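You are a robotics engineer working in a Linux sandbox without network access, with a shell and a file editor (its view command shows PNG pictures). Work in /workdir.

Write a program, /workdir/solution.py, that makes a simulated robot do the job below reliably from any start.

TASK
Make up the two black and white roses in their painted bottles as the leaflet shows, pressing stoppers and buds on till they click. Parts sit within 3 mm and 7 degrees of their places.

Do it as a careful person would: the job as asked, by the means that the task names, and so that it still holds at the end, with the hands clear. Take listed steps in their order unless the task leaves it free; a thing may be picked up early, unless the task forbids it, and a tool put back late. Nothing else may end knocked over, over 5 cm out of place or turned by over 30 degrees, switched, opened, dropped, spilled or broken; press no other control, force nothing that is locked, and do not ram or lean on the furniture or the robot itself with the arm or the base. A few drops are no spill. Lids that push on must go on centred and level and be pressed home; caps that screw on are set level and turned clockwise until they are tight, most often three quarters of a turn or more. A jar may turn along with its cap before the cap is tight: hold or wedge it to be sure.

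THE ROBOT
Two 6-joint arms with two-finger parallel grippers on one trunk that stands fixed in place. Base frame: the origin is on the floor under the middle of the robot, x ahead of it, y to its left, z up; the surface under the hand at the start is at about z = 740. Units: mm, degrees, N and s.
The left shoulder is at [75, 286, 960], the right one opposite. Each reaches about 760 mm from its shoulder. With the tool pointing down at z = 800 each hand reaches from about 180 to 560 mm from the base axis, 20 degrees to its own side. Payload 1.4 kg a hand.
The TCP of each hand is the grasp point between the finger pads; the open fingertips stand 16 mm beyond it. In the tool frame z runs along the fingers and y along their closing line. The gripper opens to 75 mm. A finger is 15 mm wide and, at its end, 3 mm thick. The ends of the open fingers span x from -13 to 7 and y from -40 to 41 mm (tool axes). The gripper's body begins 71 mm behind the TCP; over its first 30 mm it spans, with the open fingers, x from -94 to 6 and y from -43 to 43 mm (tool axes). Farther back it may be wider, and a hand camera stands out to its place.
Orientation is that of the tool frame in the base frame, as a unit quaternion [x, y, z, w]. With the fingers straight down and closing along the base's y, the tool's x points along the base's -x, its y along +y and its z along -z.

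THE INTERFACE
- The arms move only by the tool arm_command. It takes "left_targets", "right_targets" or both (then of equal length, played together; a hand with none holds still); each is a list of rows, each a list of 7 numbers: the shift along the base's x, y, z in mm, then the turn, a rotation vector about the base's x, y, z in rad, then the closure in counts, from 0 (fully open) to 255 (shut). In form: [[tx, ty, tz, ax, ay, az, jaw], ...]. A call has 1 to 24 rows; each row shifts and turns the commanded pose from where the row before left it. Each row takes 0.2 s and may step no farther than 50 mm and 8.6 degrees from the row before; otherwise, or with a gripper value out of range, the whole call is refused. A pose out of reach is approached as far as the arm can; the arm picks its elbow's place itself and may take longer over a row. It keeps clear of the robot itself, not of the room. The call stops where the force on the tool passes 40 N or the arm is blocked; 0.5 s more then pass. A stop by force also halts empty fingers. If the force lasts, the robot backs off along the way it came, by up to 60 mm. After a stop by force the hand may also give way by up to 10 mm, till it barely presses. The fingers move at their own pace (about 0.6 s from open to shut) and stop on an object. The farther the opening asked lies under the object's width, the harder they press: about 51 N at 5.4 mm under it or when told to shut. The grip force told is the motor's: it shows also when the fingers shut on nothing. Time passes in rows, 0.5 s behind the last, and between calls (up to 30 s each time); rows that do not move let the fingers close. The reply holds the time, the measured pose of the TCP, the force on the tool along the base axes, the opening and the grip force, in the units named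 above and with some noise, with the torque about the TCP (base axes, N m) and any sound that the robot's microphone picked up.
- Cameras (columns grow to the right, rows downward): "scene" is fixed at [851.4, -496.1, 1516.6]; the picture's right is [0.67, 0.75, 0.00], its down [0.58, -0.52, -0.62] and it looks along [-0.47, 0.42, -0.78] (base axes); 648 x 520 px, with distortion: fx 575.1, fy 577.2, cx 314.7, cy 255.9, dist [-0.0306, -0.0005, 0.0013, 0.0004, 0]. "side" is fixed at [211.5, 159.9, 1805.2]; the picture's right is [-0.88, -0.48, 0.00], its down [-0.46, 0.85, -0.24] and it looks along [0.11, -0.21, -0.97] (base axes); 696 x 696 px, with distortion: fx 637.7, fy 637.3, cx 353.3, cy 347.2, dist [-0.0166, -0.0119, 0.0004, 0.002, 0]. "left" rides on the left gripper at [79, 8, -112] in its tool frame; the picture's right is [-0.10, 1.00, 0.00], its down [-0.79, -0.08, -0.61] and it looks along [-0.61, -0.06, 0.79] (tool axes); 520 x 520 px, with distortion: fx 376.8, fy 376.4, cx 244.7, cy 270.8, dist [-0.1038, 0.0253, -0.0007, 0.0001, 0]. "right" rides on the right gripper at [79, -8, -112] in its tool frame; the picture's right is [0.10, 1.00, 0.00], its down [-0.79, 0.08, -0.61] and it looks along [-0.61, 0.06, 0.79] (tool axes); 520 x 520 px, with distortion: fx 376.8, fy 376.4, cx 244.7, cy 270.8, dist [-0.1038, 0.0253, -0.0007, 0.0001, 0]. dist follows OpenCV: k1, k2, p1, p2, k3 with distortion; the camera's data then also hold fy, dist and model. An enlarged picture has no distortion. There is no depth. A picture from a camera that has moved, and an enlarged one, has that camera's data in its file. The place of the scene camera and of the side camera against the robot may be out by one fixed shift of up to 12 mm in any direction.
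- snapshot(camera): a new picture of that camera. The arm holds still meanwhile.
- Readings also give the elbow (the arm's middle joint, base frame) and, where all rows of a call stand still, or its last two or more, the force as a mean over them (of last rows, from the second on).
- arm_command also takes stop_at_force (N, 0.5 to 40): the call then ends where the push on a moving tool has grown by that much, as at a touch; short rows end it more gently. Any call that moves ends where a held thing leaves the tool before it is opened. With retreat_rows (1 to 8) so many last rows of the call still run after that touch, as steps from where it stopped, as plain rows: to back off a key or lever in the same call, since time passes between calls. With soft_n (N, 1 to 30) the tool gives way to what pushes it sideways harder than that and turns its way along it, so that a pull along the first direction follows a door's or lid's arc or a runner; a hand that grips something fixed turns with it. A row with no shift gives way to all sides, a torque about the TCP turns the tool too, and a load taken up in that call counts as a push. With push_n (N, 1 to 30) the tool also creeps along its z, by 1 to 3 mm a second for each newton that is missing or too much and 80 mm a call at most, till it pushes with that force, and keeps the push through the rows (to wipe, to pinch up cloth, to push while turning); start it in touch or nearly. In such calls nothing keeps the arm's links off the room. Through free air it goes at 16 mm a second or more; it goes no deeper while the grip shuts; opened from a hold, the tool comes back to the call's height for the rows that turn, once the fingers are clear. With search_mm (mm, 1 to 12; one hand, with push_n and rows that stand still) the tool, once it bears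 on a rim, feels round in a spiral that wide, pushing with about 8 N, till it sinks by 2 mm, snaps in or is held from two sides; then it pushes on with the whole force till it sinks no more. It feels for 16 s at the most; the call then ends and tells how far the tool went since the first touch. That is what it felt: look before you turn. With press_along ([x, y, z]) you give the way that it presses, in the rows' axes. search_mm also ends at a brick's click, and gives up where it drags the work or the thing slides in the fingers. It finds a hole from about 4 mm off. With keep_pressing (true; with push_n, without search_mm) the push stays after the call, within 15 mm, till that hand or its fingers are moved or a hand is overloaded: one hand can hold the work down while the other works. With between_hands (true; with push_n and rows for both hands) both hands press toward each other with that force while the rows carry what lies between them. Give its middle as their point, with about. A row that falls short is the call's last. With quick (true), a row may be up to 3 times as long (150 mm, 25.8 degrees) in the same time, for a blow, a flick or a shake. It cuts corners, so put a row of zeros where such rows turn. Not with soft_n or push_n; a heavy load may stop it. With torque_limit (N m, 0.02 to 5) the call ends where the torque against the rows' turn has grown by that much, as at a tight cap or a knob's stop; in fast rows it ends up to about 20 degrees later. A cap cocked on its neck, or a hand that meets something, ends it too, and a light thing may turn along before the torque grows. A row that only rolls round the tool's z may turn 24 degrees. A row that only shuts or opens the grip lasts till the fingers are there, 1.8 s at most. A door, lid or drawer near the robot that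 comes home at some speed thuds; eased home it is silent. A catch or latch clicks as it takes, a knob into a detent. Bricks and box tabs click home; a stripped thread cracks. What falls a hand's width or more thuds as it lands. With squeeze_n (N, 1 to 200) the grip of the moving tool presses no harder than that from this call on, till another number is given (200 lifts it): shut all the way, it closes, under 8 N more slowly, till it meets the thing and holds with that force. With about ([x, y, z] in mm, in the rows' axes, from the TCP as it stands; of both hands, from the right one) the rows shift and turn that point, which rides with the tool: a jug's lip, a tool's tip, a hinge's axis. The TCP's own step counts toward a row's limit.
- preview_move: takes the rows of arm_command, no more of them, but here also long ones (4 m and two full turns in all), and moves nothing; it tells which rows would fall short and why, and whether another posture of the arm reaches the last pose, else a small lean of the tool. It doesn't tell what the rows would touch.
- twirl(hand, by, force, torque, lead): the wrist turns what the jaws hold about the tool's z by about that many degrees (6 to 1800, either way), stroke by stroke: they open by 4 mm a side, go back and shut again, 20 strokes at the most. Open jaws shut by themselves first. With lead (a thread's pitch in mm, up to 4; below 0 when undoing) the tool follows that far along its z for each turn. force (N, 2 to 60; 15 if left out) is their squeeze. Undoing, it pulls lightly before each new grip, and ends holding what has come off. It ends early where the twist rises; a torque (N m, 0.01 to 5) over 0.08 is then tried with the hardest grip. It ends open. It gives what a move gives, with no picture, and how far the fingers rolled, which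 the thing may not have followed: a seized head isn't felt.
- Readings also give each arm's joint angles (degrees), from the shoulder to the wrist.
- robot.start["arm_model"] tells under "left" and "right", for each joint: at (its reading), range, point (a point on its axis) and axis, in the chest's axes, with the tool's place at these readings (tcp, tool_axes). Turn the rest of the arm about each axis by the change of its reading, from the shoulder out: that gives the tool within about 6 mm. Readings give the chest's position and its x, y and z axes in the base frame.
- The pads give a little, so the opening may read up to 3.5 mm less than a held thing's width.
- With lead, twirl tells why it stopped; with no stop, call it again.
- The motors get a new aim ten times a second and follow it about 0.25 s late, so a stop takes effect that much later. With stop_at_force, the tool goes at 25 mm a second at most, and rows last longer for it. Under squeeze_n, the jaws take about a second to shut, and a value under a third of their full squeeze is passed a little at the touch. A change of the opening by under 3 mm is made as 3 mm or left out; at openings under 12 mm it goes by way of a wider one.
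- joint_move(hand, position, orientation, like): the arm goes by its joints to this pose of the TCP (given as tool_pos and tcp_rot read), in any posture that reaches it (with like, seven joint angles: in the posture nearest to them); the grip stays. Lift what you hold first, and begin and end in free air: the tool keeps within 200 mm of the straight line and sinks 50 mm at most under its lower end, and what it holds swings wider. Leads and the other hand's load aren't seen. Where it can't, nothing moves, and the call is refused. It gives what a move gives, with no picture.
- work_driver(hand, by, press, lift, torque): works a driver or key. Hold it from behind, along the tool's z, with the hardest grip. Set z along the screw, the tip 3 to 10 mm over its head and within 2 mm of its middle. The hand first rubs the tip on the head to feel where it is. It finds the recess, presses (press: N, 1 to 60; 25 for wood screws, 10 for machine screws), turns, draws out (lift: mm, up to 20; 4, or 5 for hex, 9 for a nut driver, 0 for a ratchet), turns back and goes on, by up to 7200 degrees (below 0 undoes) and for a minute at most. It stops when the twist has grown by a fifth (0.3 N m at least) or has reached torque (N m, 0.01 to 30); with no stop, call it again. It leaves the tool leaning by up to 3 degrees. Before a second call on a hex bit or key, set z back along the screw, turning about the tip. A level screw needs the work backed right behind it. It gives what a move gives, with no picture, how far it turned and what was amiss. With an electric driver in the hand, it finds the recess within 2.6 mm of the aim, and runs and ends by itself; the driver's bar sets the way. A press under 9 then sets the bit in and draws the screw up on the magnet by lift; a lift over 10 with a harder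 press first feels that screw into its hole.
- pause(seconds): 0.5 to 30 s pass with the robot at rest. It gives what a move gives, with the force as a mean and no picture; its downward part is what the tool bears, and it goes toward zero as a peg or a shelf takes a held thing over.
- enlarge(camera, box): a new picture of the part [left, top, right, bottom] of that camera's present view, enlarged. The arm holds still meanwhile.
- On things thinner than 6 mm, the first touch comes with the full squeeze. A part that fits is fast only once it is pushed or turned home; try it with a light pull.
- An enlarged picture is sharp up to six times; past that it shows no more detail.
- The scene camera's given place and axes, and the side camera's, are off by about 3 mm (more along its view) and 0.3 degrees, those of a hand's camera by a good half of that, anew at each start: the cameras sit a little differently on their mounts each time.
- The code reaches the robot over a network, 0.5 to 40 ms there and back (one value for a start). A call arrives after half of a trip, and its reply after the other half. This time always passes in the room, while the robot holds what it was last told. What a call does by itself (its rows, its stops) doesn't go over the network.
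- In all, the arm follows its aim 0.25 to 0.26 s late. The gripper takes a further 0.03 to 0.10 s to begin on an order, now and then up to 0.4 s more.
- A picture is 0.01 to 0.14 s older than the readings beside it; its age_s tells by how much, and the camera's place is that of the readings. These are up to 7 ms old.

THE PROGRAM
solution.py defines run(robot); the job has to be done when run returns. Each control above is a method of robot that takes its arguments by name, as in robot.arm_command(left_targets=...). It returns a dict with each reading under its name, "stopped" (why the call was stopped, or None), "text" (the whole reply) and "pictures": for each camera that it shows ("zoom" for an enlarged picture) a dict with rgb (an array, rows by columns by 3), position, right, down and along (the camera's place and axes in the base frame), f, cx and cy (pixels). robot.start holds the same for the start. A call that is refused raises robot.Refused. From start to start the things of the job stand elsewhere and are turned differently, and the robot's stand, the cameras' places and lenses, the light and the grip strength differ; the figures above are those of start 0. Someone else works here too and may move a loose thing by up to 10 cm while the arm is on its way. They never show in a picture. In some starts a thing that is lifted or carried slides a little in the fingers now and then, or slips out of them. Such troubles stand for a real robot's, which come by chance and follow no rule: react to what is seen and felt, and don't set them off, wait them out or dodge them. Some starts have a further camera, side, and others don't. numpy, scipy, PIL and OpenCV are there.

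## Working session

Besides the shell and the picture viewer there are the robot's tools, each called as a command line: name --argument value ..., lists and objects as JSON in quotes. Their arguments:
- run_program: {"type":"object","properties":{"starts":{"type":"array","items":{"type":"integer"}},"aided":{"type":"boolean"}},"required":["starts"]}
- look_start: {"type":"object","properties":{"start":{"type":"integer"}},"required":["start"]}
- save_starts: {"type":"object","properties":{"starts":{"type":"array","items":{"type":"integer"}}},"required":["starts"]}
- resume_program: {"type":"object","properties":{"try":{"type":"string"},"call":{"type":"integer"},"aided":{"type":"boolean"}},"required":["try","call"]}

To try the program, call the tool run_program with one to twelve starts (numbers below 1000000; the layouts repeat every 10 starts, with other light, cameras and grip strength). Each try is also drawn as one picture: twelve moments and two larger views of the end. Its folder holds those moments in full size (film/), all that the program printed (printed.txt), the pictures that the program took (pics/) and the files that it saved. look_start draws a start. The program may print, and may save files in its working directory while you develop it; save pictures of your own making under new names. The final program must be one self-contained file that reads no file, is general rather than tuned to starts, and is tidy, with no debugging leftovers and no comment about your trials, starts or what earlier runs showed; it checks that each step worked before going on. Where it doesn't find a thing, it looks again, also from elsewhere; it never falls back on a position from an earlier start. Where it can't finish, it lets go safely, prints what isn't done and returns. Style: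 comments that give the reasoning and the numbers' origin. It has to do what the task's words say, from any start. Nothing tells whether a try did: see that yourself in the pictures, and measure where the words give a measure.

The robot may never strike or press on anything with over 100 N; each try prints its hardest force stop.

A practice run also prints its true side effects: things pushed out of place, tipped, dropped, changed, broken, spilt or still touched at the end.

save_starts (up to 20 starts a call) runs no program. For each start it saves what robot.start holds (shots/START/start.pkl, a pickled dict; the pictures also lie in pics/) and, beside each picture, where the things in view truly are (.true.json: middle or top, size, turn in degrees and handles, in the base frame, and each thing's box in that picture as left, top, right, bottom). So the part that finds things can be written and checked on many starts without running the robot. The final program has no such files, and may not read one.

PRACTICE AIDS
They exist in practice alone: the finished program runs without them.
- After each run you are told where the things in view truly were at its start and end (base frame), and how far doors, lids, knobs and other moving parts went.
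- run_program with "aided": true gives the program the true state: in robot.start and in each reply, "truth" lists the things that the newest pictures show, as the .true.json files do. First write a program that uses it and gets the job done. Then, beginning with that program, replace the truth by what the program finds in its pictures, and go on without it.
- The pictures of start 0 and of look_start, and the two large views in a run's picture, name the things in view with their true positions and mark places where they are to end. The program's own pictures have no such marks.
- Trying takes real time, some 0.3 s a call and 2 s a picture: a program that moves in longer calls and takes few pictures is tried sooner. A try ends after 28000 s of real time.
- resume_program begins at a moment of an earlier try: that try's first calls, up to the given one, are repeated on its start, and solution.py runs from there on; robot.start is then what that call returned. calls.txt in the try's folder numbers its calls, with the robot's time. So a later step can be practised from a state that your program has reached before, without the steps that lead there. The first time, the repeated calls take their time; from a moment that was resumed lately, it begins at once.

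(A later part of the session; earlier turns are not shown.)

```bash
cd /workdir; cat src/c_move.py src/d_solid.py src/e_plan.py
```

```text
class Arm:
    """One arm: what it was told, what it reads, and where it truly is."""

    # A joint comes to rest this far behind its command (degrees), going down and going up, with
    # the hand 400 mm out; the shoulder's friction grows with each 100 mm more.
    LAG = np.array([[0.50, 1.35, 0.90, 0.72, 0.73, 0.66], [0.53, 1.02, 0.66, 0.68, 0.75, 0.68]])
    LAG_GROWTH = np.outer([0.3, 0.18], np.eye(6)[1])
    # A motor takes up its gear's play, and so reads this much too far, once its command leads by
    # about the second row's degrees. Both were measured by the shift of the hand's pictures.
    PLAY, PLAY_WIDTH = np.array([[0.17, 0.05, 0.04, 0.12, 0.12, 0.1], [0.13, 1.0, 0.8, 0.5, 0.5, 0.5]])
    # Degrees that each motor's loop gives to one N m (80 and 10 N m per radian), and that its gear adds.
    GIVE, FLEX = np.array([0.72] * 3 + [5.7] * 3), np.array([0.1] * 3 + [0.85] * 3)
    SLIP = np.array([0.15, 0.2, 0.4, 0.15, 0.06, 0.1])      # the scatter of one small step, degrees

    def __init__(self, robot, name):
        self.robot, self.name = robot, name
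        self.side = 1 if name == "left" else -1
        self.ideal = Chain(self.side)
        model = robot.start["arm_model"][name]
        self.limits = np.array(model["range"], float)[REAL_JOINTS]
        self.q = np.array(model["at"], float)[REAL_JOINTS]
        self.told, self.jaw = self.q.copy(), 0
        self.other, self.held, self.held_gap = None, None, 0.0
        self.calls = 0                  # since its command was last set outright
        self.balance = np.ones(3)       # gains that take the colour cast out of its camera's pictures
        self.lens = robot.start["pictures"][name]
        self.given_mount = inv(self.ideal.forward(self.q)) @ camera_pose(self.lens)
        self.errors = Errors(self.side, self.given_mount)
        self.read(robot.start)

    def read(self, reply):
        """Take in a reply. Joints come in tenths of a degree; the tool's pose refines them."""
        coarse = np.array(reply[self.name + "_joint angles"], float)[REAL_JOINTS]
        tool = pose(Rotation.from_quat(reply[self.name + "_tcp_rot"]).as_matrix(), reply[self.name + "_tool_pos"])
        noise = np.array([0.1] * 3 + [0.04] * 3 + [0.03] * 6)
        rows = np.vstack([self.ideal.jacobian(coarse), np.eye(6)]) / noise[:, None]
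        misfit = np.r_[step_to(self.ideal.forward(coarse), tool), np.zeros(6)] / noise
        q = coarse + np.linalg.lstsq(rows, misfit, rcond=None)[0]
        self.q = q - self.PLAY * np.tanh((self.told - q) / self.PLAY_WIDTH)
        self.gap = reply[self.name + "_finger_gap"]
        self.grip = reply[self.name + "_finger_force"]
        self.force = np.array(reply[self.name + "_contact_force"], float)

    @property
    def tool(self):
        return self.errors.tool(self.q)

    def trim(self, correction=None):
        """Move the arm's model so that it agrees with the pictures just here; with None, undo that."""
        chain = self.errors.chain
        chain.base = chain.home if correction is None else correction @ chain.base

    def play(self, path, rest=0, pace=1.0, **options):
        """Command the joints along a path, then stand still for so many rows. False if cut short."""
        joints = [self.told]
        for q in path:
            ends = self.ideal.forward(np.linspace(joints[-1], q, 9))
            steps = step_to(ends[:-1], ends[1:])
            # A row may step 50 mm and 8.6 degrees; stay well under both.
            count = len(steps) * max(norm(steps[:, :3]).max() / 42, norm(steps[:, 3:]).max() / 7.5) / pace
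            joints.extend(np.linspace(joints[-1], q, max(1, int(np.ceil(count))) + 1)[1:])
        joints = np.array(joints + [joints[-1]] * rest)
        poses = self.ideal.forward(joints)
        steps = step_to(poses[:-1], poses[1:])
        rows = [[*map(float, s[:3]), *map(float, np.radians(s[3:])), int(self.jaw)] for s in steps]
        for first in range(0, len(rows), 24):
            reply = self.robot.arm_command(**{self.name + "_targets": rows[first:first + 24]}, **options)
            self.told = joints[min(first + 24, len(rows))]
            self.read(reply)
            self.other.read(reply)          # an idle arm creeps toward its command
            self.calls += 1
            cut_short = reply["stopped"] or "out of reach" in reply["text"]
            if cut_short:
                note("cut short", why=str(reply["stopped"]), force=self.force)
                self.take_up()
                self.other.take_up()
            if self.held:
                self.mind_load(reply["text"])
            if cut_short:
                return False
        return True

    def mind_load(self, text):
        part = self.held
        if self.gap < max(0.2 * self.held_gap, 1.5):
            self.held, part.last_seen, part.T, part.grip = None, self.tool[:3, 3], None, None
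            raise Trouble("the %s slipped out of the fingers" % part)
        if self.gap < 0.75 * self.held_gap - 1:
            self.held_gap = self.gap
            raise Trouble("the %s slid in the fingers to where it is thinner" % part)
        if part.pressing and any(sound in text.partition("heard")[2] for sound in ("snap", "click")):
            raise Click

    def take_up(self):
        """Set the command outright to where the arm is. A call that ends early leaves that of both
        arms somewhere unknown, and over many small steps it strays by some thousandths of a degree each."""
        self.told, self.calls = self.centred(), 0
        T = self.ideal.forward(self.told)
        try:
            self.read(self.robot.joint_move(hand=self.name, position=T[:3, 3].tolist(),
                                            orientation=Rotation.from_matrix(T[:3, :3]).as_quat().tolist(),
                                            like=np.insert(self.told, 2, 0).tolist()))
        except self.robot.Refused:
            pass

    def set_gap(self, gap, rest=4, **options):
        self.jaw = int(round(255 * (1 - np.clip(gap, 0, OPEN) / OPEN)))
        self.play([], rest, **options)

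    def lags(self, q):
        out = norm(self.ideal.forward(q)[..., :2, 3] - self.ideal.base[:2, 3])
        return self.LAG + self.LAG_GROWTH * (out[..., None, None] - 400) / 100

    def centred(self):
        """The command that leaves every joint in the middle of its friction band."""
        down, up = self.lags(self.q)
        return self.q + (up - down) / 2

    def relax(self, rest=1):
        """Take the load off whatever the tool bears on, and keep the joints from creeping."""
        self.play(np.linspace(self.told, self.centred(), 3)[1:], rest)

    def effect(self, point):
        """How a point on the tool shifts and turns with each joint."""
        return self.errors.chain.jacobian(self.q + self.errors.bend(self.q), point)

    def go(self, path, rest=4, **options):
        """Run along the waypoints, each commanded far enough ahead, and come to rest at the last."""
        path = np.array(path)
        ways, lags = np.clip(np.diff(path, axis=0, prepend=[self.q]) / 0.1, -1, 1), self.lags(path)
        leads = ways * np.where(ways > 0, lags[:, 1], lags[:, 0])
        return self.play([self.q + leads[0], *(path + leads)], rest, **options)

    def line_to(self, goal, start=None, spacing=8.0):
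        """The postures along the straight line of the tool to the goal."""
        start = self.tool if start is None else start
        step = step_to(start, goal)
        count = int(max(norm(step[:3]) / spacing, norm(step[3:]) / 3)) + 1
        return self.errors.joints(nudged(start, np.linspace(0, 1, count + 1)[1:, None] * step))

    def glide(self, goal, rest=3, spacing=8.0, **options):
        """Move the tool straight to the goal, at most so many mm a row."""
        path = self.line_to(goal, spacing=spacing)
        if np.isnan(path).any():
            raise Trouble("the %s arm cannot reach that far" % self.name)
        return self.go(path, rest, **options)

    def settle(self, goal, point, within, turned_within=(2.5, 2.5, 2.5), way_on=Z, tries=14):
        """Work the tool toward the goal till a point on it is within so many mm along x, y and z.

        The joints stick and slip, so small steps are made by short pulses of the command, and the
        friction that each joint meets here is learnt on the way. The wrist steps most finely and
        makes up for the rest. A miss along way_on counts as a miss in height only.
        """
        scale = np.diag(1 / np.r_[np.ones(3) * within, turned_within])
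        scale[:2, 2] = -scale[:2, :2] @ way_on[:2] / way_on[2]
        if self.calls > 60:
            self.take_up()
        middle, usual = self.centred(), self.lags(self.q).mean(0)
        band = np.tile(usual, (2, 1))
        choices = np.array(list(itertools.product((0, 1), repeat=6)))[1:]
        luck = np.random.default_rng(0).normal(size=(100, 1, 6))
        for _ in range(tries):
            tool, start = self.tool, self.q
            miss = scale @ np.r_[carry(goal, point) - carry(tool, point), step_to(tool, goal)[3:]]
            if max(norm(miss[:2]), np.abs(miss[2:]).max()) < 1:
                return True
            # Among all sets of joints, move the one that is likeliest to end within the bounds.
            weight = np.array([1, 1, 1, 1.6, 1.6, 1.6])
            effect, miss = scale @ self.effect(carry(tool, point)) * weight[:, None], miss * weight
            steps = np.linalg.pinv(effect * choices[:, None]) @ miss * choices
            made = steps + luck * (self.SLIP + 0.1 * np.abs(steps)) * choices
            left = miss - made @ effect.T
            want = steps[np.argmax((1 / (1 + norm(left[..., :2]) ** 6 + (left[..., 2:] ** 6).sum(-1))).mean(0))]
            way = np.sign(want)
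            sides = (way > 0).astype(int), np.arange(6)
            middle = np.where(way, self.centred(), middle)
            push = want + way * band[sides]
            # The motors' lag passes on little more than half of a pulse that lasts one row.
            short = np.abs(want) < 0.35
            rows = [middle + np.where(short, 0, push * share) for share in (0.6, 1)] if not short.all() else []
            self.play(rows + [middle + np.where(short, 1.8 * push, push), middle + want], 1)
            band[sides] += 0.7 * np.clip((want - (self.q - start)) * way, -0.2, np.where(short, 0.2, 0.5))
            band = np.clip(band, 0.6 * usual, 1.6 * usual)
            middle = np.where((way != 0) | (np.abs(self.centred() - middle) > 0.6 * usual), self.centred(), middle)
        return False

    def dip(self, point, depth):
        """Lower a point on the tool by the shoulder alone, for then no other joint can stick or jump.
        Returns how far it sank. If it meets something, it bears on that with 4 N at most."""
        height, middle, shoulder = carry(self.tool, point)[2], self.centred(), np.eye(6)[1]
        per_mm, band = -1 / self.effect(carry(self.tool, point))[2, 1], self.lags(self.q).mean(0)
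        for extra in (1, 3.5, 6, 8.5):          # the arm gives about 2 mm to each newton
            self.play(np.linspace(self.told, middle + shoulder * (band + (depth + extra) * per_mm), 4)[1:], 2)
            sunk = height - carry(self.tool, point)[2]
            if sunk > depth - 1:
                break
        return sunk

    def push_down(self, point, most):
        """Bear straight down on a point, harder and harder up to so many N, and ease off again.

        A lower command alone would also shove sideways, the wrist being so much softer than the
        arm. So each joint is commanded ahead by what it gives under its share of the force, and
        the wrist steers against any drift that remains.
        """
        start, rest, effect = self.q, self.centred(), self.effect(point)[:3]
        torque, steer = np.degrees(-effect[2]) / 1000, np.zeros(6)
        flexed = effect @ (torque * self.FLEX)          # how the tool seems to move with each newton
        note("press", levers=torque * 1000, q=start)
        for force in np.arange(4, most + 1, 2.0):
            whole = self.play([rest + steer + force * torque * (self.GIVE + self.FLEX)], 1)
            moved = effect @ (self.q - start)
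            drift = (moved - np.clip(moved[2] / flexed[2], 0, force - 4) * flexed)[:2]
            note("push", force=force, felt=self.force, moved=moved, drift=drift, steer=steer[3:5])
            if not whole or norm(drift) > 8:
                break
            steer[3:5] -= 0.7 * np.linalg.solve(effect[:2, 3:5], drift - unit(drift) * min(norm(drift), 1.0))
        self.play(np.linspace(self.told, rest, 6)[1:], 1)

    def solids(self):
        tool = self.tool
        return [solid.at(tool) for solid in finger_solids(self.gap) + HAND_SOLIDS]

    def vantages(self, targets, distances, rng):
        """Random postures that put each target into the upper part of the camera's picture, clear
        of the fingers. Returns them (NaN if out of reach) and the camera's poses."""
        count, mount = len(targets), self.errors.mount
        along = unit(rng.normal(size=(count, 3)))
        along[:, 2] = -np.abs(along[:, 2])
        in_camera = np.c_[rng.uniform(-0.3, 0.3, count), rng.uniform(-0.48, -0.22, count), np.ones(count)]
        R = turn(along * rng.uniform(-180, 180, (count, 1))) @ swing(in_camera @ mount[:3, :3].T, along)
        eyes = targets - along * rng.uniform(*distances, (count, 1))
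        T = pose(R, eyes - R @ mount[:3, 3])
        return self.errors.joints(T), T @ mount

    def look(self, point=None, width=None):
        """A picture from the hand's camera: all of it, or so many mm wide round a point."""
        T = self.tool @ self.errors.mount
        if point is None:
            picture = self.robot.snapshot(camera=self.name)["pictures"][self.name]
        else:
            lens, seen = self.lens, carry(inv(T), point)
            flat = seen[:2] / seen[2]
            middle = lens["f"] * flat * (1 + lens["dist"][0] * flat @ flat) + [lens["cx"], lens["cy"]]
            size = np.array(lens["rgb"].shape[1::-1])
            # Past six times an enlargement shows no more detail.
            half = int(np.clip(lens["f"] * width / seen[2] / 2, size.min() / 12, size.min() / 2 - 2))
            middle = np.clip(middle, half, size - half - 1).astype(int)
            corners = [int(c) for c in (*(middle - half), *(middle + half))]
            picture = self.robot.enlarge(camera=self.name, box=corners)["pictures"]["zoom"]
        return View(picture, T, self)


# --------------------------------------------------------------------------------------
# Solids, for keeping clear of things and for knowing what hides what.
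# --------------------------------------------------------------------------------------

class Solid:
    """A convex solid, held as its corners and its bounding planes."""

    def __init__(self, corners, planes=None):
        self.corners = np.asarray(corners, float)
        if planes is None:
            planes = ConvexHull(self.corners).equations
            planes = planes[np.unique(planes.round(3), axis=0, return_index=True)[1]]
        self.planes = planes
        self.low, self.high = self.corners.min(0), self.corners.max(0)

    def at(self, T):
        return Solid(carry(T, self.corners), self.planes @ inv(T))

    def distance(self, points):
        """Signed distance; beside an edge it is on the short side, which is the safe one."""
        return (points @ self.planes[:, :3].T + self.planes[:, 3]).max(-1)

    def hides(self, eye, points, margin=0.0):
        """Which lines of sight pass through the solid, grown by the margin."""
        start = self.planes[:, :3] @ eye + self.planes[:, 3] - margin
        slope = (points - eye) @ self.planes[:, :3].T
        cut = -start / np.where(np.abs(slope) < 1e-9, 1e-9, slope)
        enter = np.where(slope < -1e-9, cut, 0).max(-1)
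        leave = np.where(slope >= -1e-9, cut, 1).min(-1)
        return np.maximum(enter, 0) < np.minimum(leave, 1)


def box(xs, ys, zs):
    return Solid(list(itertools.product(xs, ys, zs)))


def ring(radius, z, count=12, centre=(0, 0)):
    around = np.linspace(0, 2 * np.pi, count, endpoint=False)
    return np.c_[centre[0] + radius * np.cos(around), centre[1] + radius * np.sin(around), np.full(count, z)]


def turned(profile, centre=(0, 0), count=12):
    """The convex solid of revolution round z through the (radius, z) pairs."""
    return Solid(np.vstack([ring(r, z, count, centre) for r, z in profile]))


def clearance(solids, points, radii, far=30.0):
    """The least gap (up to far) between any solid and spheres; points: (..., spheres, 3)."""
    flat = points.reshape(-1, 3)
    reach = np.broadcast_to(radii, points.shape[:-1]).ravel()
    gap = np.full(len(flat), far, float)
    if len(flat):
        x, y, z = np.ascontiguousarray(flat.T)
        pad = far + np.max(radii)
        low, high = flat.min(0) - pad, flat.max(0) + pad
        for solid in solids:
            if (solid.low > high).any() or (solid.high < low).any():
                continue
            a, b = solid.low - pad, solid.high + pad
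            near = np.flatnonzero((z < b[2]) & (z > a[2]) & (y > a[1]) & (y < b[1]) & (x > a[0]) & (x < b[0]))
            gap[near] = np.minimum(gap[near], solid.distance(flat[near]) - reach[near])
    return gap.reshape(points.shape[:-1]).min(-1)


# The gripper in its tool frame, measured in the other hand's pictures. A finger is a
# triangle with a straight edge on the camera's side, and it thickens toward its root.
TIP = 16.0
FINGER_DEPTH = [0, 32, 57, 75, 84]                  # from the tip
FINGER_THICK = [2.2, 7.4, 17, 24, 24]
FINGER_BACK = [-5.5, -35, -60, -94, -94]            # x of the slanted edge
FINGER_FRONT = 6.0


def finger_solids(gap):
    out = []
    for side in (1, -1):
        cuts = [[(x, side * (gap / 2 + y), TIP - d) for x in (back, FINGER_FRONT) for y in (0, thick)]
                for d, thick, back in zip(FINGER_DEPTH, FINGER_THICK, FINGER_BACK)]
        out += [Solid(cuts[0] + cuts[1]), Solid(cuts[1] + cuts[2]), Solid(cuts[2] + cuts[3] + cuts[4])]
    return out


HAND_SOLIDS = [box((-96, 8), (-45, 45), (-97, -66)), turned([(32, -95), (32, -215)], (-44, 0))]


def hand_spheres(gap, side):
    """Spheres (x, y, z, radius) that fill the fingers, the gripper's body and its camera."""
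    out = []
    for depth in (1.2, 4, 8, 13, 19, 26, 34, 43, 53, 64, 75):
        r = np.interp(depth, FINGER_DEPTH, FINGER_THICK) / 2 + 0.02 * depth
        back = np.interp(depth, FINGER_DEPTH, FINGER_BACK)
        for x in np.linspace(back + 0.8 * r, FINGER_FRONT - 0.8 * r, 3 if depth < 10 else 5):
            out += [(x, s * (gap / 2 + r), TIP - depth, r) for s in (1, -1)]
    out += [(x, y, -82, 19) for x in (-81, -56, -32, -7) for y in (-30, 0, 30)]
    out += [(-44, 0, z, 34) for z in (-110, -140, -170)] + [(-82, 0, -105, 18)]
    out += [(x, 4 * side, -128, 14) for x in (5, 30, 55)] + [(88, 8 * side, -123, 30)]
    return np.array(out, float)


def link_spheres(chain, q):
    """Centres (..., n, 3) and radii of spheres round the upper arm, forearm and wrist."""
    _, points, axes = chain.frames(q)
    shoulder, elbow, wrist, cross = (points[..., i, :] for i in (1, 2, 3, 4))
    centres = [shoulder + (elbow - shoulder) * 0.8]
    centres += [elbow + (wrist - elbow) * t for t in np.linspace(0, 1, 6)]
    centres += [(wrist + cross) / 2, cross + 45 * chain.side * axes[..., 4, :]]
    return np.stack(centres, -2), np.array([42, 62, 58, 52, 48, 45, 45, 48, 42.0])


# The robot's own shelf, post and shoulders, with the room that its controller demands round them.
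TRUNK = [box((-70, 178), (-410, 410), (830, 905)), box((-70, 115), (-95, 95), (0, 840)),
         turned([(42, 890), (42, 1900)], (-30, 0)), *(turned([(85, 890), (85, 1020)], (65, y)) for y in (300, -300))]

# --------------------------------------------------------------------------------------
# Free space and paths.
# --------------------------------------------------------------------------------------

class Space:
    """What one arm, with a given opening and load, has to keep clear of."""

    SPARE = 3.0         # degrees kept from the joints' ends: a command runs ahead of its joint

    def __init__(self, arm, solids, other=None, gap=None, load=None, others_way=()):
        self.arm, self.solids = arm, TRUNK + list(solids)
        self.hand = hand_spheres(max(arm.gap, OPEN * (1 - arm.jaw / 255)) if gap is None else gap, arm.side)
        if load is not None:
            self.hand = np.vstack([self.hand, np.c_[load, np.full(len(load), 1.0)]])
        self.other = None
        if other is not None:
            postures = np.array([other.q, *others_way])
            centres, sizes = Space(other, []).spheres(postures)
            self.other = centres.reshape(-1, 3), np.tile(sizes, len(postures))

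    def spheres(self, q):
        errors = self.arm.errors
        true = q + errors.bend(q)
        links, radii = link_spheres(errors.chain, true)
        hand = carry(errors.chain.forward(true), self.hand[:, :3])
        return np.concatenate([hand, links], -2), np.r_[self.hand[:, 3], radii]

    def within_limits(self, q):
        low, high = self.arm.limits.T
        with np.errstate(invalid="ignore"):
            # With the elbow nearly straight, small moves of the tool need big ones of the joints.
            return ((q > low + self.SPARE) & (q < high - self.SPARE)).all(-1) & (q[..., 2] > 40)

    def gaps(self, q, far=30.0):
        """The clearance in each of the postures q (n x 6); -99 where the joints cannot go."""
        out = np.full(len(q), -99.0)
        valid = np.flatnonzero(self.within_limits(q))
        for rows in np.array_split(valid, len(valid) // 400 + 1) if len(valid) else []:
            points, radii = self.spheres(q[rows])
            out[rows] = clearance(self.solids, points, radii, far)
            if self.other is not None:
                out[rows] = np.minimum(out[rows], self.gaps_to_other(points, radii))
        return out

    def gaps_to_other(self, points, radii):
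        centres, sizes = self.other
        near = ((centres > points.min((0, 1)) - 150) & (centres < points.max((0, 1)) + 150)).all(1)
        if not near.any():
            return np.inf
        # The controller demands some 30 mm more between the arms than these spheres need, so every
        # other sphere will do.
        points, radii = points[:, ::-2], radii[::-2]
        centres, sizes = centres[near][::-2], sizes[near][::-2]
        square = (points ** 2).sum(-1)[..., None] + (centres ** 2).sum(-1) - 2 * points @ centres.T
        return (np.sqrt(np.maximum(square, 0)) - sizes - radii[:, None]).min((1, 2)) - 35

    def line(self, a, b):
        """Postures from a to b, so close together that no point of the hand moves over some 10 mm."""
        sweep = np.abs(b - a) @ [8, 8, 7, 4, 3, 2]
        return np.linspace(a, b, int(sweep / 14) + 2)

    def path(self, goal, margin=14.0):
        """Waypoints to the goal: a straight line of the joints if that is free, else two random trees."""
        start = self.arm.q
        low, high = self.arm.limits.T
        start = np.clip(start, low + self.SPARE + 0.1, high - self.SPARE - 0.1)
        start[2] = max(start[2], 40.1)
        ends = np.array([start, goal])
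        end_gaps = self.gaps(ends)

        def free_part(a, b):
            """The free postures from a toward b. Near its ends a path may be as tight as they are."""
            line = self.line(a, b)
            away = np.abs(line[:, None] - ends) @ [8, 8, 7, 4, 3, 2]
            need = np.minimum(margin, (end_gaps - 0.5 + 0.1 * away).min(1))
            blocked = np.flatnonzero(self.gaps(line, margin + 1) < need)
            return (line, True) if not len(blocked) else (line[:blocked[0]], False)

        if end_gaps[1] < -50:
            raise Trouble("the %s arm cannot reach that far" % self.arm.name)
        if free_part(start, goal)[1]:
            return [goal]
        rng = np.random.default_rng(0)
        trees = [[[start]], [[goal]]]
        for count in range(600):
            own, far = trees[count % 2], trees[1 - count % 2]
            aim = start + (goal - start) * rng.uniform() + rng.normal([0, -10, -8, 5, 0, 0], [18, 15, 18, 20, 20, 25])
            branch = min(own, key=lambda b: norm(b[-1] - aim))
            line, _ = free_part(branch[-1], aim)
            if len(line) < 5:
                continue
            own.append(branch + [line[-3]])
            match = min(far, key=lambda b: norm(b[-1] - own[-1][-1]))
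            if free_part(own[-1][-1], match[-1])[1]:
                way = own[-1] + match[::-1]
                way = way[::-1] if count % 2 else way
                short = [0]
                while short[-1] < len(way) - 1:
                    i = short[-1]
                    short.append(next(j for j in range(len(way) - 1, i, -1) if j == i + 1 or free_part(way[i], way[j])[1]))
                return [way[i] for i in short[1:]]
        raise Trouble("no free path for the %s arm" % self.arm.name)
```

```bash
cd /workdir; cat src/f_calib.py src/g_fit.py
```

```text
# --------------------------------------------------------------------------------------
# Calibration. The hands truly lie millimetres and degrees from where they are read, but the
# difference is a smooth function of the joints (see Errors). It is found by following
# features of the bench through the hands' pictures.
# --------------------------------------------------------------------------------------

BASE_TOP = 777.0


def feature_tracks(views):
    """Features seen in three views or more, as arrays of view, track and pixel."""
    sift = cv2.SIFT_create(700, contrastThreshold=0.012, enable_precise_upscale=True)
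    found = []
    for view in views:
        keys, codes = sift.detectAndCompute(cv2.cvtColor(view.rgb, cv2.COLOR_RGB2GRAY), view.clear)
        pixels = np.array([key.pt for key in keys]).reshape(-1, 2)
        spots = view.on_plane(pixels, 760)
        keep = (spots[:, 0] > 230) & (spots[:, 0] < 1000) & (np.abs(spots[:, 1]) < 700)
        codes = np.zeros((0, 128), np.float32) if codes is None else codes[keep]
        found.append((pixels[keep], np.sqrt(codes / codes.sum(1, keepdims=True)), spots[keep, :2]))
    parent = {}

    def root(node):
        while parent.setdefault(node, node) != node:
            node = parent[node]
        return node

    for i, j in itertools.combinations(range(len(views)), 2):
        (pa, ca, sa), (pb, cb, sb) = found[i], found[j]
        if min(len(pa), len(pb)) < 14:
            continue
        # Uncalibrated, the two rays of one feature meet the bench some centimetres apart.
        apart = (sa ** 2).sum(1)[:, None] + (sb ** 2).sum(1) - 2 * sa @ sb.T
        like = np.where(apart < 130 ** 2, ca @ cb.T, 0)
        best, (second, first) = like.argmax(1), np.partition(like, -2, axis=1)[:, -2:].T
        good = (1 - first < 0.55 * (1 - second)) & (first > 0.87) & (like.argmax(0)[best] == np.arange(len(pa)))
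        pairs = np.flatnonzero(good)
        if len(pairs) >= 14:
            _, agree = cv2.findFundamentalMat(pa[pairs], pb[best[pairs]], cv2.FM_RANSAC, 1.0, 0.99, 500)
            if agree is not None and agree.sum() >= 12:
                for a in pairs[agree.ravel() > 0]:
                    parent[root((i, a))] = root((j, best[a]))
    tracks = {}
    for node in list(parent):
        tracks.setdefault(root(node), []).append(node)
    tracks = [t for t in tracks.values() if len(t) >= 3 and len({v for v, _ in t}) == len(t)]
    if len(tracks) < 100:
        raise Trouble("too few features of the bench to calibrate the arms")
    rows = [(v, k, *found[v][0][n]) for k, track in enumerate(tracks) for v, n in track]
    rows = np.array(rows)
    return rows[:, 0].astype(int), rows[:, 1].astype(int), rows[:, 2:]


def flat_patch(points, slope, tolerance, within):
    """The biggest set of points on one plane of about that slope (degrees); its mask and normal."""
    rng = np.random.default_rng(0)
    a, b, c = points[rng.integers(len(points), size=(3, 1500))]
    normals = unit(np.cross(b - a, c - a))
    normals *= np.where(normals[:, 2:] < 0, -1, 1)
    on = np.abs(normals @ points.T - (normals * a).sum(1)[:, None]) < tolerance
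    on &= (np.abs(angle(normals, Z) - slope) < within)[:, None] & (norm(normals) > 0.5)[:, None]
    on = on[on.sum(1).argmax()]
    if on.sum() < 12:
        return on, None
    normal = np.linalg.svd(points[on] - points[on].mean(0), full_matrices=False)[2][2]
    return on, normal * np.sign(normal[2])


def adjust(arms, views, tracks):
    """Bundle adjustment of the cameras' poses, tied to the arms' models. Returns the features' places."""
    which, track, pixels = tracks
    count, size = len(views), len(Errors.MEAN)
    T = np.array([view.T for view in views])
    K = np.array([view.K for view in views])[which]
    spots = np.array([views[v].on_plane(p, 765) for v, p in zip(which, pixels)])
    points = np.array([np.median(spots[track == k], 0) for k in range(track.max() + 1)])
    unmodelled = np.array([0.35] * 3 + [0.06] * 3)      # what the model leaves over: mm, degrees
    marble = np.zeros(len(points), bool)
    for step in range(32):
        offset = points[track] - T[which, :3, 3]
        seen = np.einsum("nij,nkj,nk->ni", K, T[which, :3, :3], offset)
        depth = np.maximum(seen[:, 2:], 30)
        misfit = seen[:, :2] / depth - pixels
        by_point = (K[:, :2] - (seen[:, :2] / depth)[..., None] * Z) @ np.swapaxes(T[which, :3, :3], 1, 2)
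        by_point /= depth[..., None]
        by_camera = np.concatenate([-by_point, np.radians(np.cross(by_point, offset[:, None]))], 2)
        # Wrong matches fade out as the scale of the robust weight shrinks to the pixel noise.
        weight = 1 / (1 + (misfit ** 2).sum(1) / max(0.6, 30 * 0.7 ** step) ** 2) / 0.5 ** 2
        by_both = np.concatenate([by_camera, by_point], 2)
        blocks = np.einsum("n,nki,nkj->nij", weight, by_both, by_both)
        pulls = np.einsum("n,nki,nk->ni", weight, by_both, misfit)
        own, pull = np.zeros((count, 6, 6)), np.zeros((count, 6))
        firm, drag = np.tile(1e-4 * np.eye(3), (len(points), 1, 1)), np.zeros((len(points), 3))
        link = np.zeros((len(points), count, 6, 3))
        np.add.at(own, which, blocks[:, :6, :6])
        np.add.at(pull, which, pulls[:, :6])
        np.add.at(firm, track, blocks[:, 6:, 6:])
        np.add.at(drag, track, pulls[:, 6:])
        if step in (16, 22):
            # The arms alone do not tell what is level. The veined top of the base does.
            near = (np.abs(points - [420, 0, BASE_TOP]) < [110, 170, 12]).all(1)
            marble[near] = flat_patch(points[near], 0, 0.6, 4)[0]
        firm[marble, 2, 2] += 1 / 0.4 ** 2
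        drag[marble, 2] += (points[marble, 2] - BASE_TOP) / 0.4 ** 2
        link[track, which] = blocks[:, :6, 6:]
        link, soft = link.reshape(len(points), -1, 3), np.linalg.inv(firm)
        H, g = np.zeros((6 * count + 2 * size,) * 2), np.zeros(6 * count + 2 * size)
        H[:6 * count, :6 * count] = block_diag(*own) - np.tensordot(link @ soft, link, ([0, 2], [0, 2]))
        g[:6 * count] = pull.ravel() - np.einsum("pij,pj->i", link @ soft, drag)
        for n, arm in enumerate(arms):
            mine = [i for i, view in enumerate(views) if view.arm is arm]
            q = np.array([views[i].q for i in mine])
            trials = arm.errors.values + np.vstack([np.zeros(size), 0.01 * np.eye(size)])
            models = [Errors(arm.side, arm.given_mount, values) for values in trials]
            gaps = np.array([step_to(m.tool(q) @ m.mount, T[mine]) / unmodelled for m in models])
            rows = np.zeros((6 * len(mine) + size, len(g)))
            columns = 6 * count + n * size + np.arange(size)
            rows[:-size, columns] = (gaps[1:] - gaps[0]).reshape(size, -1).T / 0.01
            rows[np.arange(6 * len(mine)), (6 * np.array(mine)[:, None] + np.arange(6)).ravel()] = \
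                np.tile(1 / unmodelled, len(mine))
            rows[-size:, columns] = np.diag(1 / Errors.SPREAD)
            H += rows.T @ rows
            g += rows.T @ np.r_[gaps[0].ravel(), (arm.errors.values - Errors.MEAN) / Errors.SPREAD]
        change = -np.linalg.solve(H, g)
        T = nudged(T, change[:6 * count].reshape(-1, 6))
        points -= np.einsum("pij,pj->pi", soft, drag + change[:6 * count] @ link)
        for arm, part in zip(arms, change[6 * count:].reshape(2, size)):
            arm.errors = Errors(arm.side, arm.given_mount, arm.errors.values + part)
    for view, placed in zip(views, T):
        view.screens = [solid.at(placed @ inv(view.T)) for solid in view.screens]
        view.T = placed
    sound = np.bincount(track[norm(misfit) < 1], minlength=len(points)) >= 3
    return points[sound & (np.trace(soft, axis1=1, axis2=2) < 3.0 ** 2)]



def balance_colours(arms, views):
    """Each hand's camera always sees its own grey gripper, which serves as a grey card."""
    for arm in arms:
        greys = [view.rgb[cv2.erode(view.cover(view.screens), np.ones((15, 15), np.uint8)) > 0].mean(0)
                 for view in views if view.arm is arm]
        arm.balance = GRIPPER_GREY / np.median(greys, 0)


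# --------------------------------------------------------------------------------------
# Fitting a known shape to the edges in calibrated pictures.
# --------------------------------------------------------------------------------------

class Shape:
    """A triangle mesh. Each loft is an array (rings, points, 3) that closes on itself both ways.
    Loops are further edges, drawn on its faces."""

    def __init__(self, *lofts, loops=()):
        self.lines = np.concatenate([np.zeros((2, 0, 3))] + [[loop, np.roll(loop, 1, 0)] for loop in loops], 1)
        self.vertices = np.vstack([loft.reshape(-1, 3) for loft in lofts])
        faces, first = [], 0
        for loft in lofts:
            a = first + np.arange(loft[..., 0].size).reshape(loft.shape[:2])
            b, d = np.roll(a, -1, 1), np.roll(a, -1, 0)
            c = np.roll(b, -1, 0)
            faces += [np.stack(corners, -1).reshape(-1, 3) for corners in ((a, b, c), (a, c, d))]
            first += a.size
        self.faces = np.vstack(faces)
        self.triangles = self.vertices[self.faces]
        a, b, c = self.triangles.transpose(1, 0, 2)
        normals = np.cross(b - a, c - a)
        self.areas, self.normals = norm(normals) / 2, unit(normals)
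        self.offsets = (self.normals * a).sum(1)
        pairs = self.faces[:, [0, 1, 1, 2, 2, 0]].reshape(-1, 2)
        order = np.lexsort(np.sort(pairs, 1).T)
        ends, sides = pairs[order][::2], (order // 3).reshape(-1, 2)
        real = (self.areas[sides] > 0.02).any(1) & (norm(self.vertices[ends[:, 0]] - self.vertices[ends[:, 1]]) > 0.1)
        self.ends, self.sides = ends[real], sides[real]
        self.sharp = angle(*self.normals[self.sides.T]) > 50
        self.middle = (self.vertices.min(0) + self.vertices.max(0)) / 2
        self.radius = norm(self.vertices - self.middle).max()

    def hides(self, eye, points):
        """Which points lie behind a face, by more than the model's own roughness."""
        a, b, c = (self.triangles[(self.normals @ eye > self.offsets + 0.5) & (self.areas > 0.02)] - eye).transpose(1, 0, 2)
        duals = np.array([np.cross(b, c), np.cross(c, a), np.cross(a, b)]) / (a * np.cross(b, c)).sum(1)[:, None]
        rays = points - eye
        shares = (rays - 0.8 * unit(rays)).astype(np.float32) @ duals.transpose(0, 2, 1).astype(np.float32)
        return ((shares.min(0) > 0) & (shares.sum(0) > 1)).any(1)


class Body:
    """A shape at a pose. tint is the colour of its surface, if it has only one."""

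    def __init__(self, shape, T, tint=None):
        self.shape, self.T, self.tint = shape, T, tint

    @property
    def middle(self):
        return carry(self.T, self.shape.middle)

    def hides(self, eye, points):
        hidden = np.zeros(len(points), bool)
        rays = unit(points - eye)
        near = norm(np.cross(rays, self.middle - eye)) < self.shape.radius
        if near.any():
            hidden[near] = self.shape.hides(carry(inv(self.T), eye), carry(inv(self.T), points[near]))
        return hidden

    def outline(self, view, others=(), count=300):
        """Points spread over the edges that the view shows of it, and the edges' directions there.
        These run so that a face of the body is seen on their left."""
        shape = self.shape
        eye = carry(inv(self.T), view.eye)
        one, two = (shape.normals @ eye > shape.offsets)[shape.sides.T]
        ends = np.where(one[:, None], shape.ends, shape.ends[:, ::-1])[(one != two) | (one & shape.sharp)]
        start, end = np.concatenate([shape.vertices[ends.T], shape.lines], 1)
        along = start + np.linspace(0, 1, 7)[:, None, None] * (end - start)
        in_view = view.inside(view.project(carry(self.T, along))[0]).any(0)
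        lengths = norm(np.cross(end - start, unit(start - eye))) * (in_view + 1e-6)
        marks = (np.arange(count) + 0.5) / count * lengths.sum()
        edge = np.searchsorted(np.cumsum(lengths), marks)
        left = (np.cumsum(lengths)[edge] - marks) / lengths[edge]
        points = carry(self.T, end[edge] - left[:, None] * (end - start)[edge])
        ways = unit(end - start)[edge] @ self.T[:3, :3].T
        pixels, depth = view.project(points)
        keep = np.flatnonzero(view.inside(pixels, 4) & (depth > 20))
        for thing in (self, *others):
            keep = keep[~thing.hides(view.eye, points[keep])]
        for solid in view.screens:
            keep = keep[~solid.hides(view.eye, points[keep], 0.7)]
        return points[keep], ways[keep]


def nearby_edges(view, points, ways, reach, colour):
    """For each point: the way across its edge as the view sees it, the distances (mm) that way to
    the few best edges in the picture, their strengths (0 to 1), and the size of a pixel. An edge
    without the colour on the body's side is probably not the body's, and counts less."""
    pixels, depth = view.project(points)
    across = unit(np.cross(ways, points - view.eye))
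    normals = view.project(points + 0.1 * across)[0] - pixels
    tangents = unit(view.project(points + 0.1 * ways)[0] - pixels)
    normals -= (normals * tangents).sum(1)[:, None] * tangents
    pixel, normals = 0.1 / norm(normals), unit(normals)
    span = int(np.clip(reach / np.median(pixel), 5, 90))
    spots = pixels[:, None] + np.arange(-span, span + 1)[:, None] * normals[:, None]
    xx, xy, yy = np.moveaxis(sample(view.slopes, spots), -1, 0) * view.inside(spots)
    nx, ny = normals.T[..., None].astype(np.float32)
    power = np.maximum(nx * nx * xx + 2 * nx * ny * xy + ny * ny * yy, 0)
    before, here, after = (np.sqrt(power[:, cut]) for cut in (slice(-2), slice(1, -1), slice(2, None)))
    peak = (here > before) & (here >= after) & (here > 0.6) & (power > 0.8 * (xx + yy))[:, 1:-1]
    where = np.arange(1 - span, span) + (after - before) / np.maximum(4 * here - 2 * before - 2 * after, 1e-6)
    strength = np.where(peak, here ** 2 / (1 + here ** 2), 0)
    if colour:
        mask, aside = view.mask(colour, 35).astype(np.float32), ((1.7 + 0.3 / pixel)[:, None] * normals)[:, None]
        strength *= 0.25 + 0.75 * sample(mask, spots + aside)[:, 1:-1]
    best = np.argsort(-strength * (1 - 0.3 * np.abs(np.linspace(-1, 1, 2 * span - 1))), 1)[:, :7]
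    return (across, np.take_along_axis(where, best, 1).clip(-span, span) * pixel[:, None],
            np.take_along_axis(strength, best, 1), pixel)


def likely_shifts(across, where, strength, reach):
    """The three sideways shifts at which an outline meets most edges, and their odds. Where edges
    run side by side, small steps from the expected place would end on the wrong ones."""
    steps = np.linspace(-reach, reach, 25, dtype=np.float32)
    shifts = np.stack(grid(steps, steps), 1)
    off = where.astype(np.float32) - (shifts @ across.T.astype(np.float32))[..., None]
    near = np.maximum(1 - (off / max(0.7, reach / 7)) ** 2, 0)
    score = (strength.astype(np.float32) * near).max(2).mean(1) - 0.03 * (norm(shifts) / reach) ** 2
    score = score.reshape(25, 25).astype(np.float32)
    score = np.where(score == cv2.dilate(score, np.ones((3, 3))), score, -1).ravel()
    best = np.argsort(-score)[:3]
    odds = np.exp(8 * score[best].astype(float))
    return shifts[best], odds / odds.sum()


def fit(bodies, views, spreads, others=(), reach=4.0, starts=20, rounds=3):
    """Move the bodies till their edges lie on those in the views.

    spreads: for each body, how far off it may be (6 x 6 covariance of a nudge about its middle).
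    Each view may also be off sideways by its own doubt; the bodies share that, so they are found
    more exactly against each other than against the room. Leaves on each body its support (the
    share of its outline that met an edge, less the share that would by chance), and for each view
    that share (supports) and how much of the outline was in it (seen). Returns how far the bodies
    appear shifted in each view.
    """
    rng = np.random.default_rng(0)
    pairs = list(itertools.product(range(len(bodies)), range(len(views))))
    # The unknowns: a nudge for each body, a slip for each view, and a depth for each pair of them.
    slips = 6 * len(bodies)
    depths = slips + 2 * len(views)
    spread = block_diag(*spreads, *[view.doubt ** 2 * np.eye(2) for view in views], np.eye(len(pairs)))
    moved = np.zeros(len(spread))
    for body in bodies:
        body.support, body.supports, body.seen = 0.0, np.zeros(len(views)), np.zeros(len(views))
    for count in range(rounds):
        rows, guesses = [], []
        for n, (b, v) in enumerate(pairs):
            body, view = bodies[b], views[v]
            points, ways = body.outline(view, [*others, *(other for other in bodies if other is not body)])
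            if len(points) < 8:
                continue
            # Apparent size says little of distance: 0.1 mm in the model is 3% of the stem's radius.
            sight = points.mean(0) - view.eye
            girth = np.sqrt(np.linalg.eigvalsh(np.cov(np.cross(points, unit(sight)).T))[1])
            spread[depths + n, depths + n] = 1 + (0.12 * norm(sight) / max(girth, 3)) ** 2
            axes, own = np.c_[view.T[:3, :2], unit(sight)], [slips + 2 * v, slips + 2 * v + 1, depths + n]
            across, where, strength, pixel = nearby_edges(view, points + axes @ moved[own], ways, reach, body.tint)
            note("slip", body, view, axes @ moved[own])
            A = np.zeros((len(points), len(spread)))
            A[:, 6 * b:6 * b + 6] = np.c_[across, np.radians(np.cross(points - body.middle, across))]
            A[:, own] = across @ axes
            fine = np.hypot(0.55 * pixel, 0.1 + 0.002 * body.shape.radius)
            rows.append((A, where, strength, fine, np.full(len(A), n), np.maximum(reach, 5 * pixel)))
            shifts, odds = likely_shifts(across[::2] @ axes[:, :2], where[::2], strength[::2], reach)
            guesses.append(shifts[np.r_[0, rng.choice(3, 60, p=odds)]] @ (across @ axes[:, :2]).T)
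        if not rows:
            break
        A, where, strength, fine, pair, span = map(np.concatenate, zip(*rows))
        firm, squares = np.linalg.inv(spread), (A[:, :, None] * A[:, None]).reshape(len(A), -1)
        # Several starts, each narrowing from its own width: the present poses, poses scattered as
        # far as the search reaches, and those that give the likely shifts in all views.
        x = rng.multivariate_normal(0 * moved, spread, starts if count == 0 else 4)
        x *= np.minimum(1, 0.5 * reach / np.maximum((x @ A.T).std(1), 1e-6))[:, None]
        x[:2] = 0
        wide = np.r_[0.05, 0.5, rng.uniform(0.1, 0.4, len(x) - 2)] * reach
        guesses = np.hstack(guesses)
        guesses = guesses[np.sort(np.unique(guesses @ rng.normal(size=len(A)), return_index=True)[1])[:starts]]
        x = np.vstack([x, np.linalg.solve(A.T @ A + firm, (guesses @ A - moved @ firm).T).T])
        wide = np.r_[wide, np.full(len(guesses), 0.1 * reach)][:, None]
        for step in range(14):
            width = np.maximum(fine, wide * 0.75 ** step * (step < 12))
            off = where - (x @ A.T)[..., None]
            like = strength * np.exp(-0.5 * (off / width[..., None]) ** 2)
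            total = like.sum(2)
            # Neighbouring points err alike, so some eight of them count as one measurement.
            weight = 1 / (0.15 + total) / width ** 2 / 8
            H = ((weight * total) @ squares).reshape(len(x), len(moved), -1) + firm
            pull = (weight * (like * off).sum(2)) @ A - (x + moved) @ firm
            x += np.linalg.solve(H, pull[..., None])[..., 0]
        best = np.argmax(np.log1p(total / 0.3).sum(1) / 8 - 0.5 * (((x + moved) @ firm) * (x + moved)).sum(1))
        moved += x[best]
        met = (strength * (np.abs(off[best]) < 2 * fine[:, None])).max(1) - np.minimum(strength.sum(1) * fine / span, 0.5)
        met, seen = (np.bincount(pair, weights, len(pairs)).reshape(len(bodies), -1) for weights in (met, None))
        for b, body in enumerate(bodies):
            step = x[best, 6 * b:6 * b + 6]
            body.T = nudged(body.T, np.r_[step[:3] + (np.eye(3) - turn(step[3:])) @ (body.middle - body.T[:3, 3]), step[3:]])
            body.support, body.supports = met[b].sum() / max(seen[b].sum(), 40), met[b] / np.maximum(seen[b], 20)
            body.seen = seen[b] / 300
        reach = max(0.6 * reach, 2.0)
    return [view.T[:3, :2] @ slip for view, slip in zip(views, moved[slips:depths].reshape(-1, 2))]


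def loose(shift, tilt, spin=None, T=np.eye(4)):
    """A covariance of so many mm (one number, or one for each axis of T) and degrees."""
    sizes = np.r_[np.ones(3) * shift, np.ones(2) * tilt, tilt if spin is None else spin]
    axes = block_diag(T[:3, :3], T[:3, :3])
    return axes @ np.diag(sizes ** 2.0) @ axes.T
```

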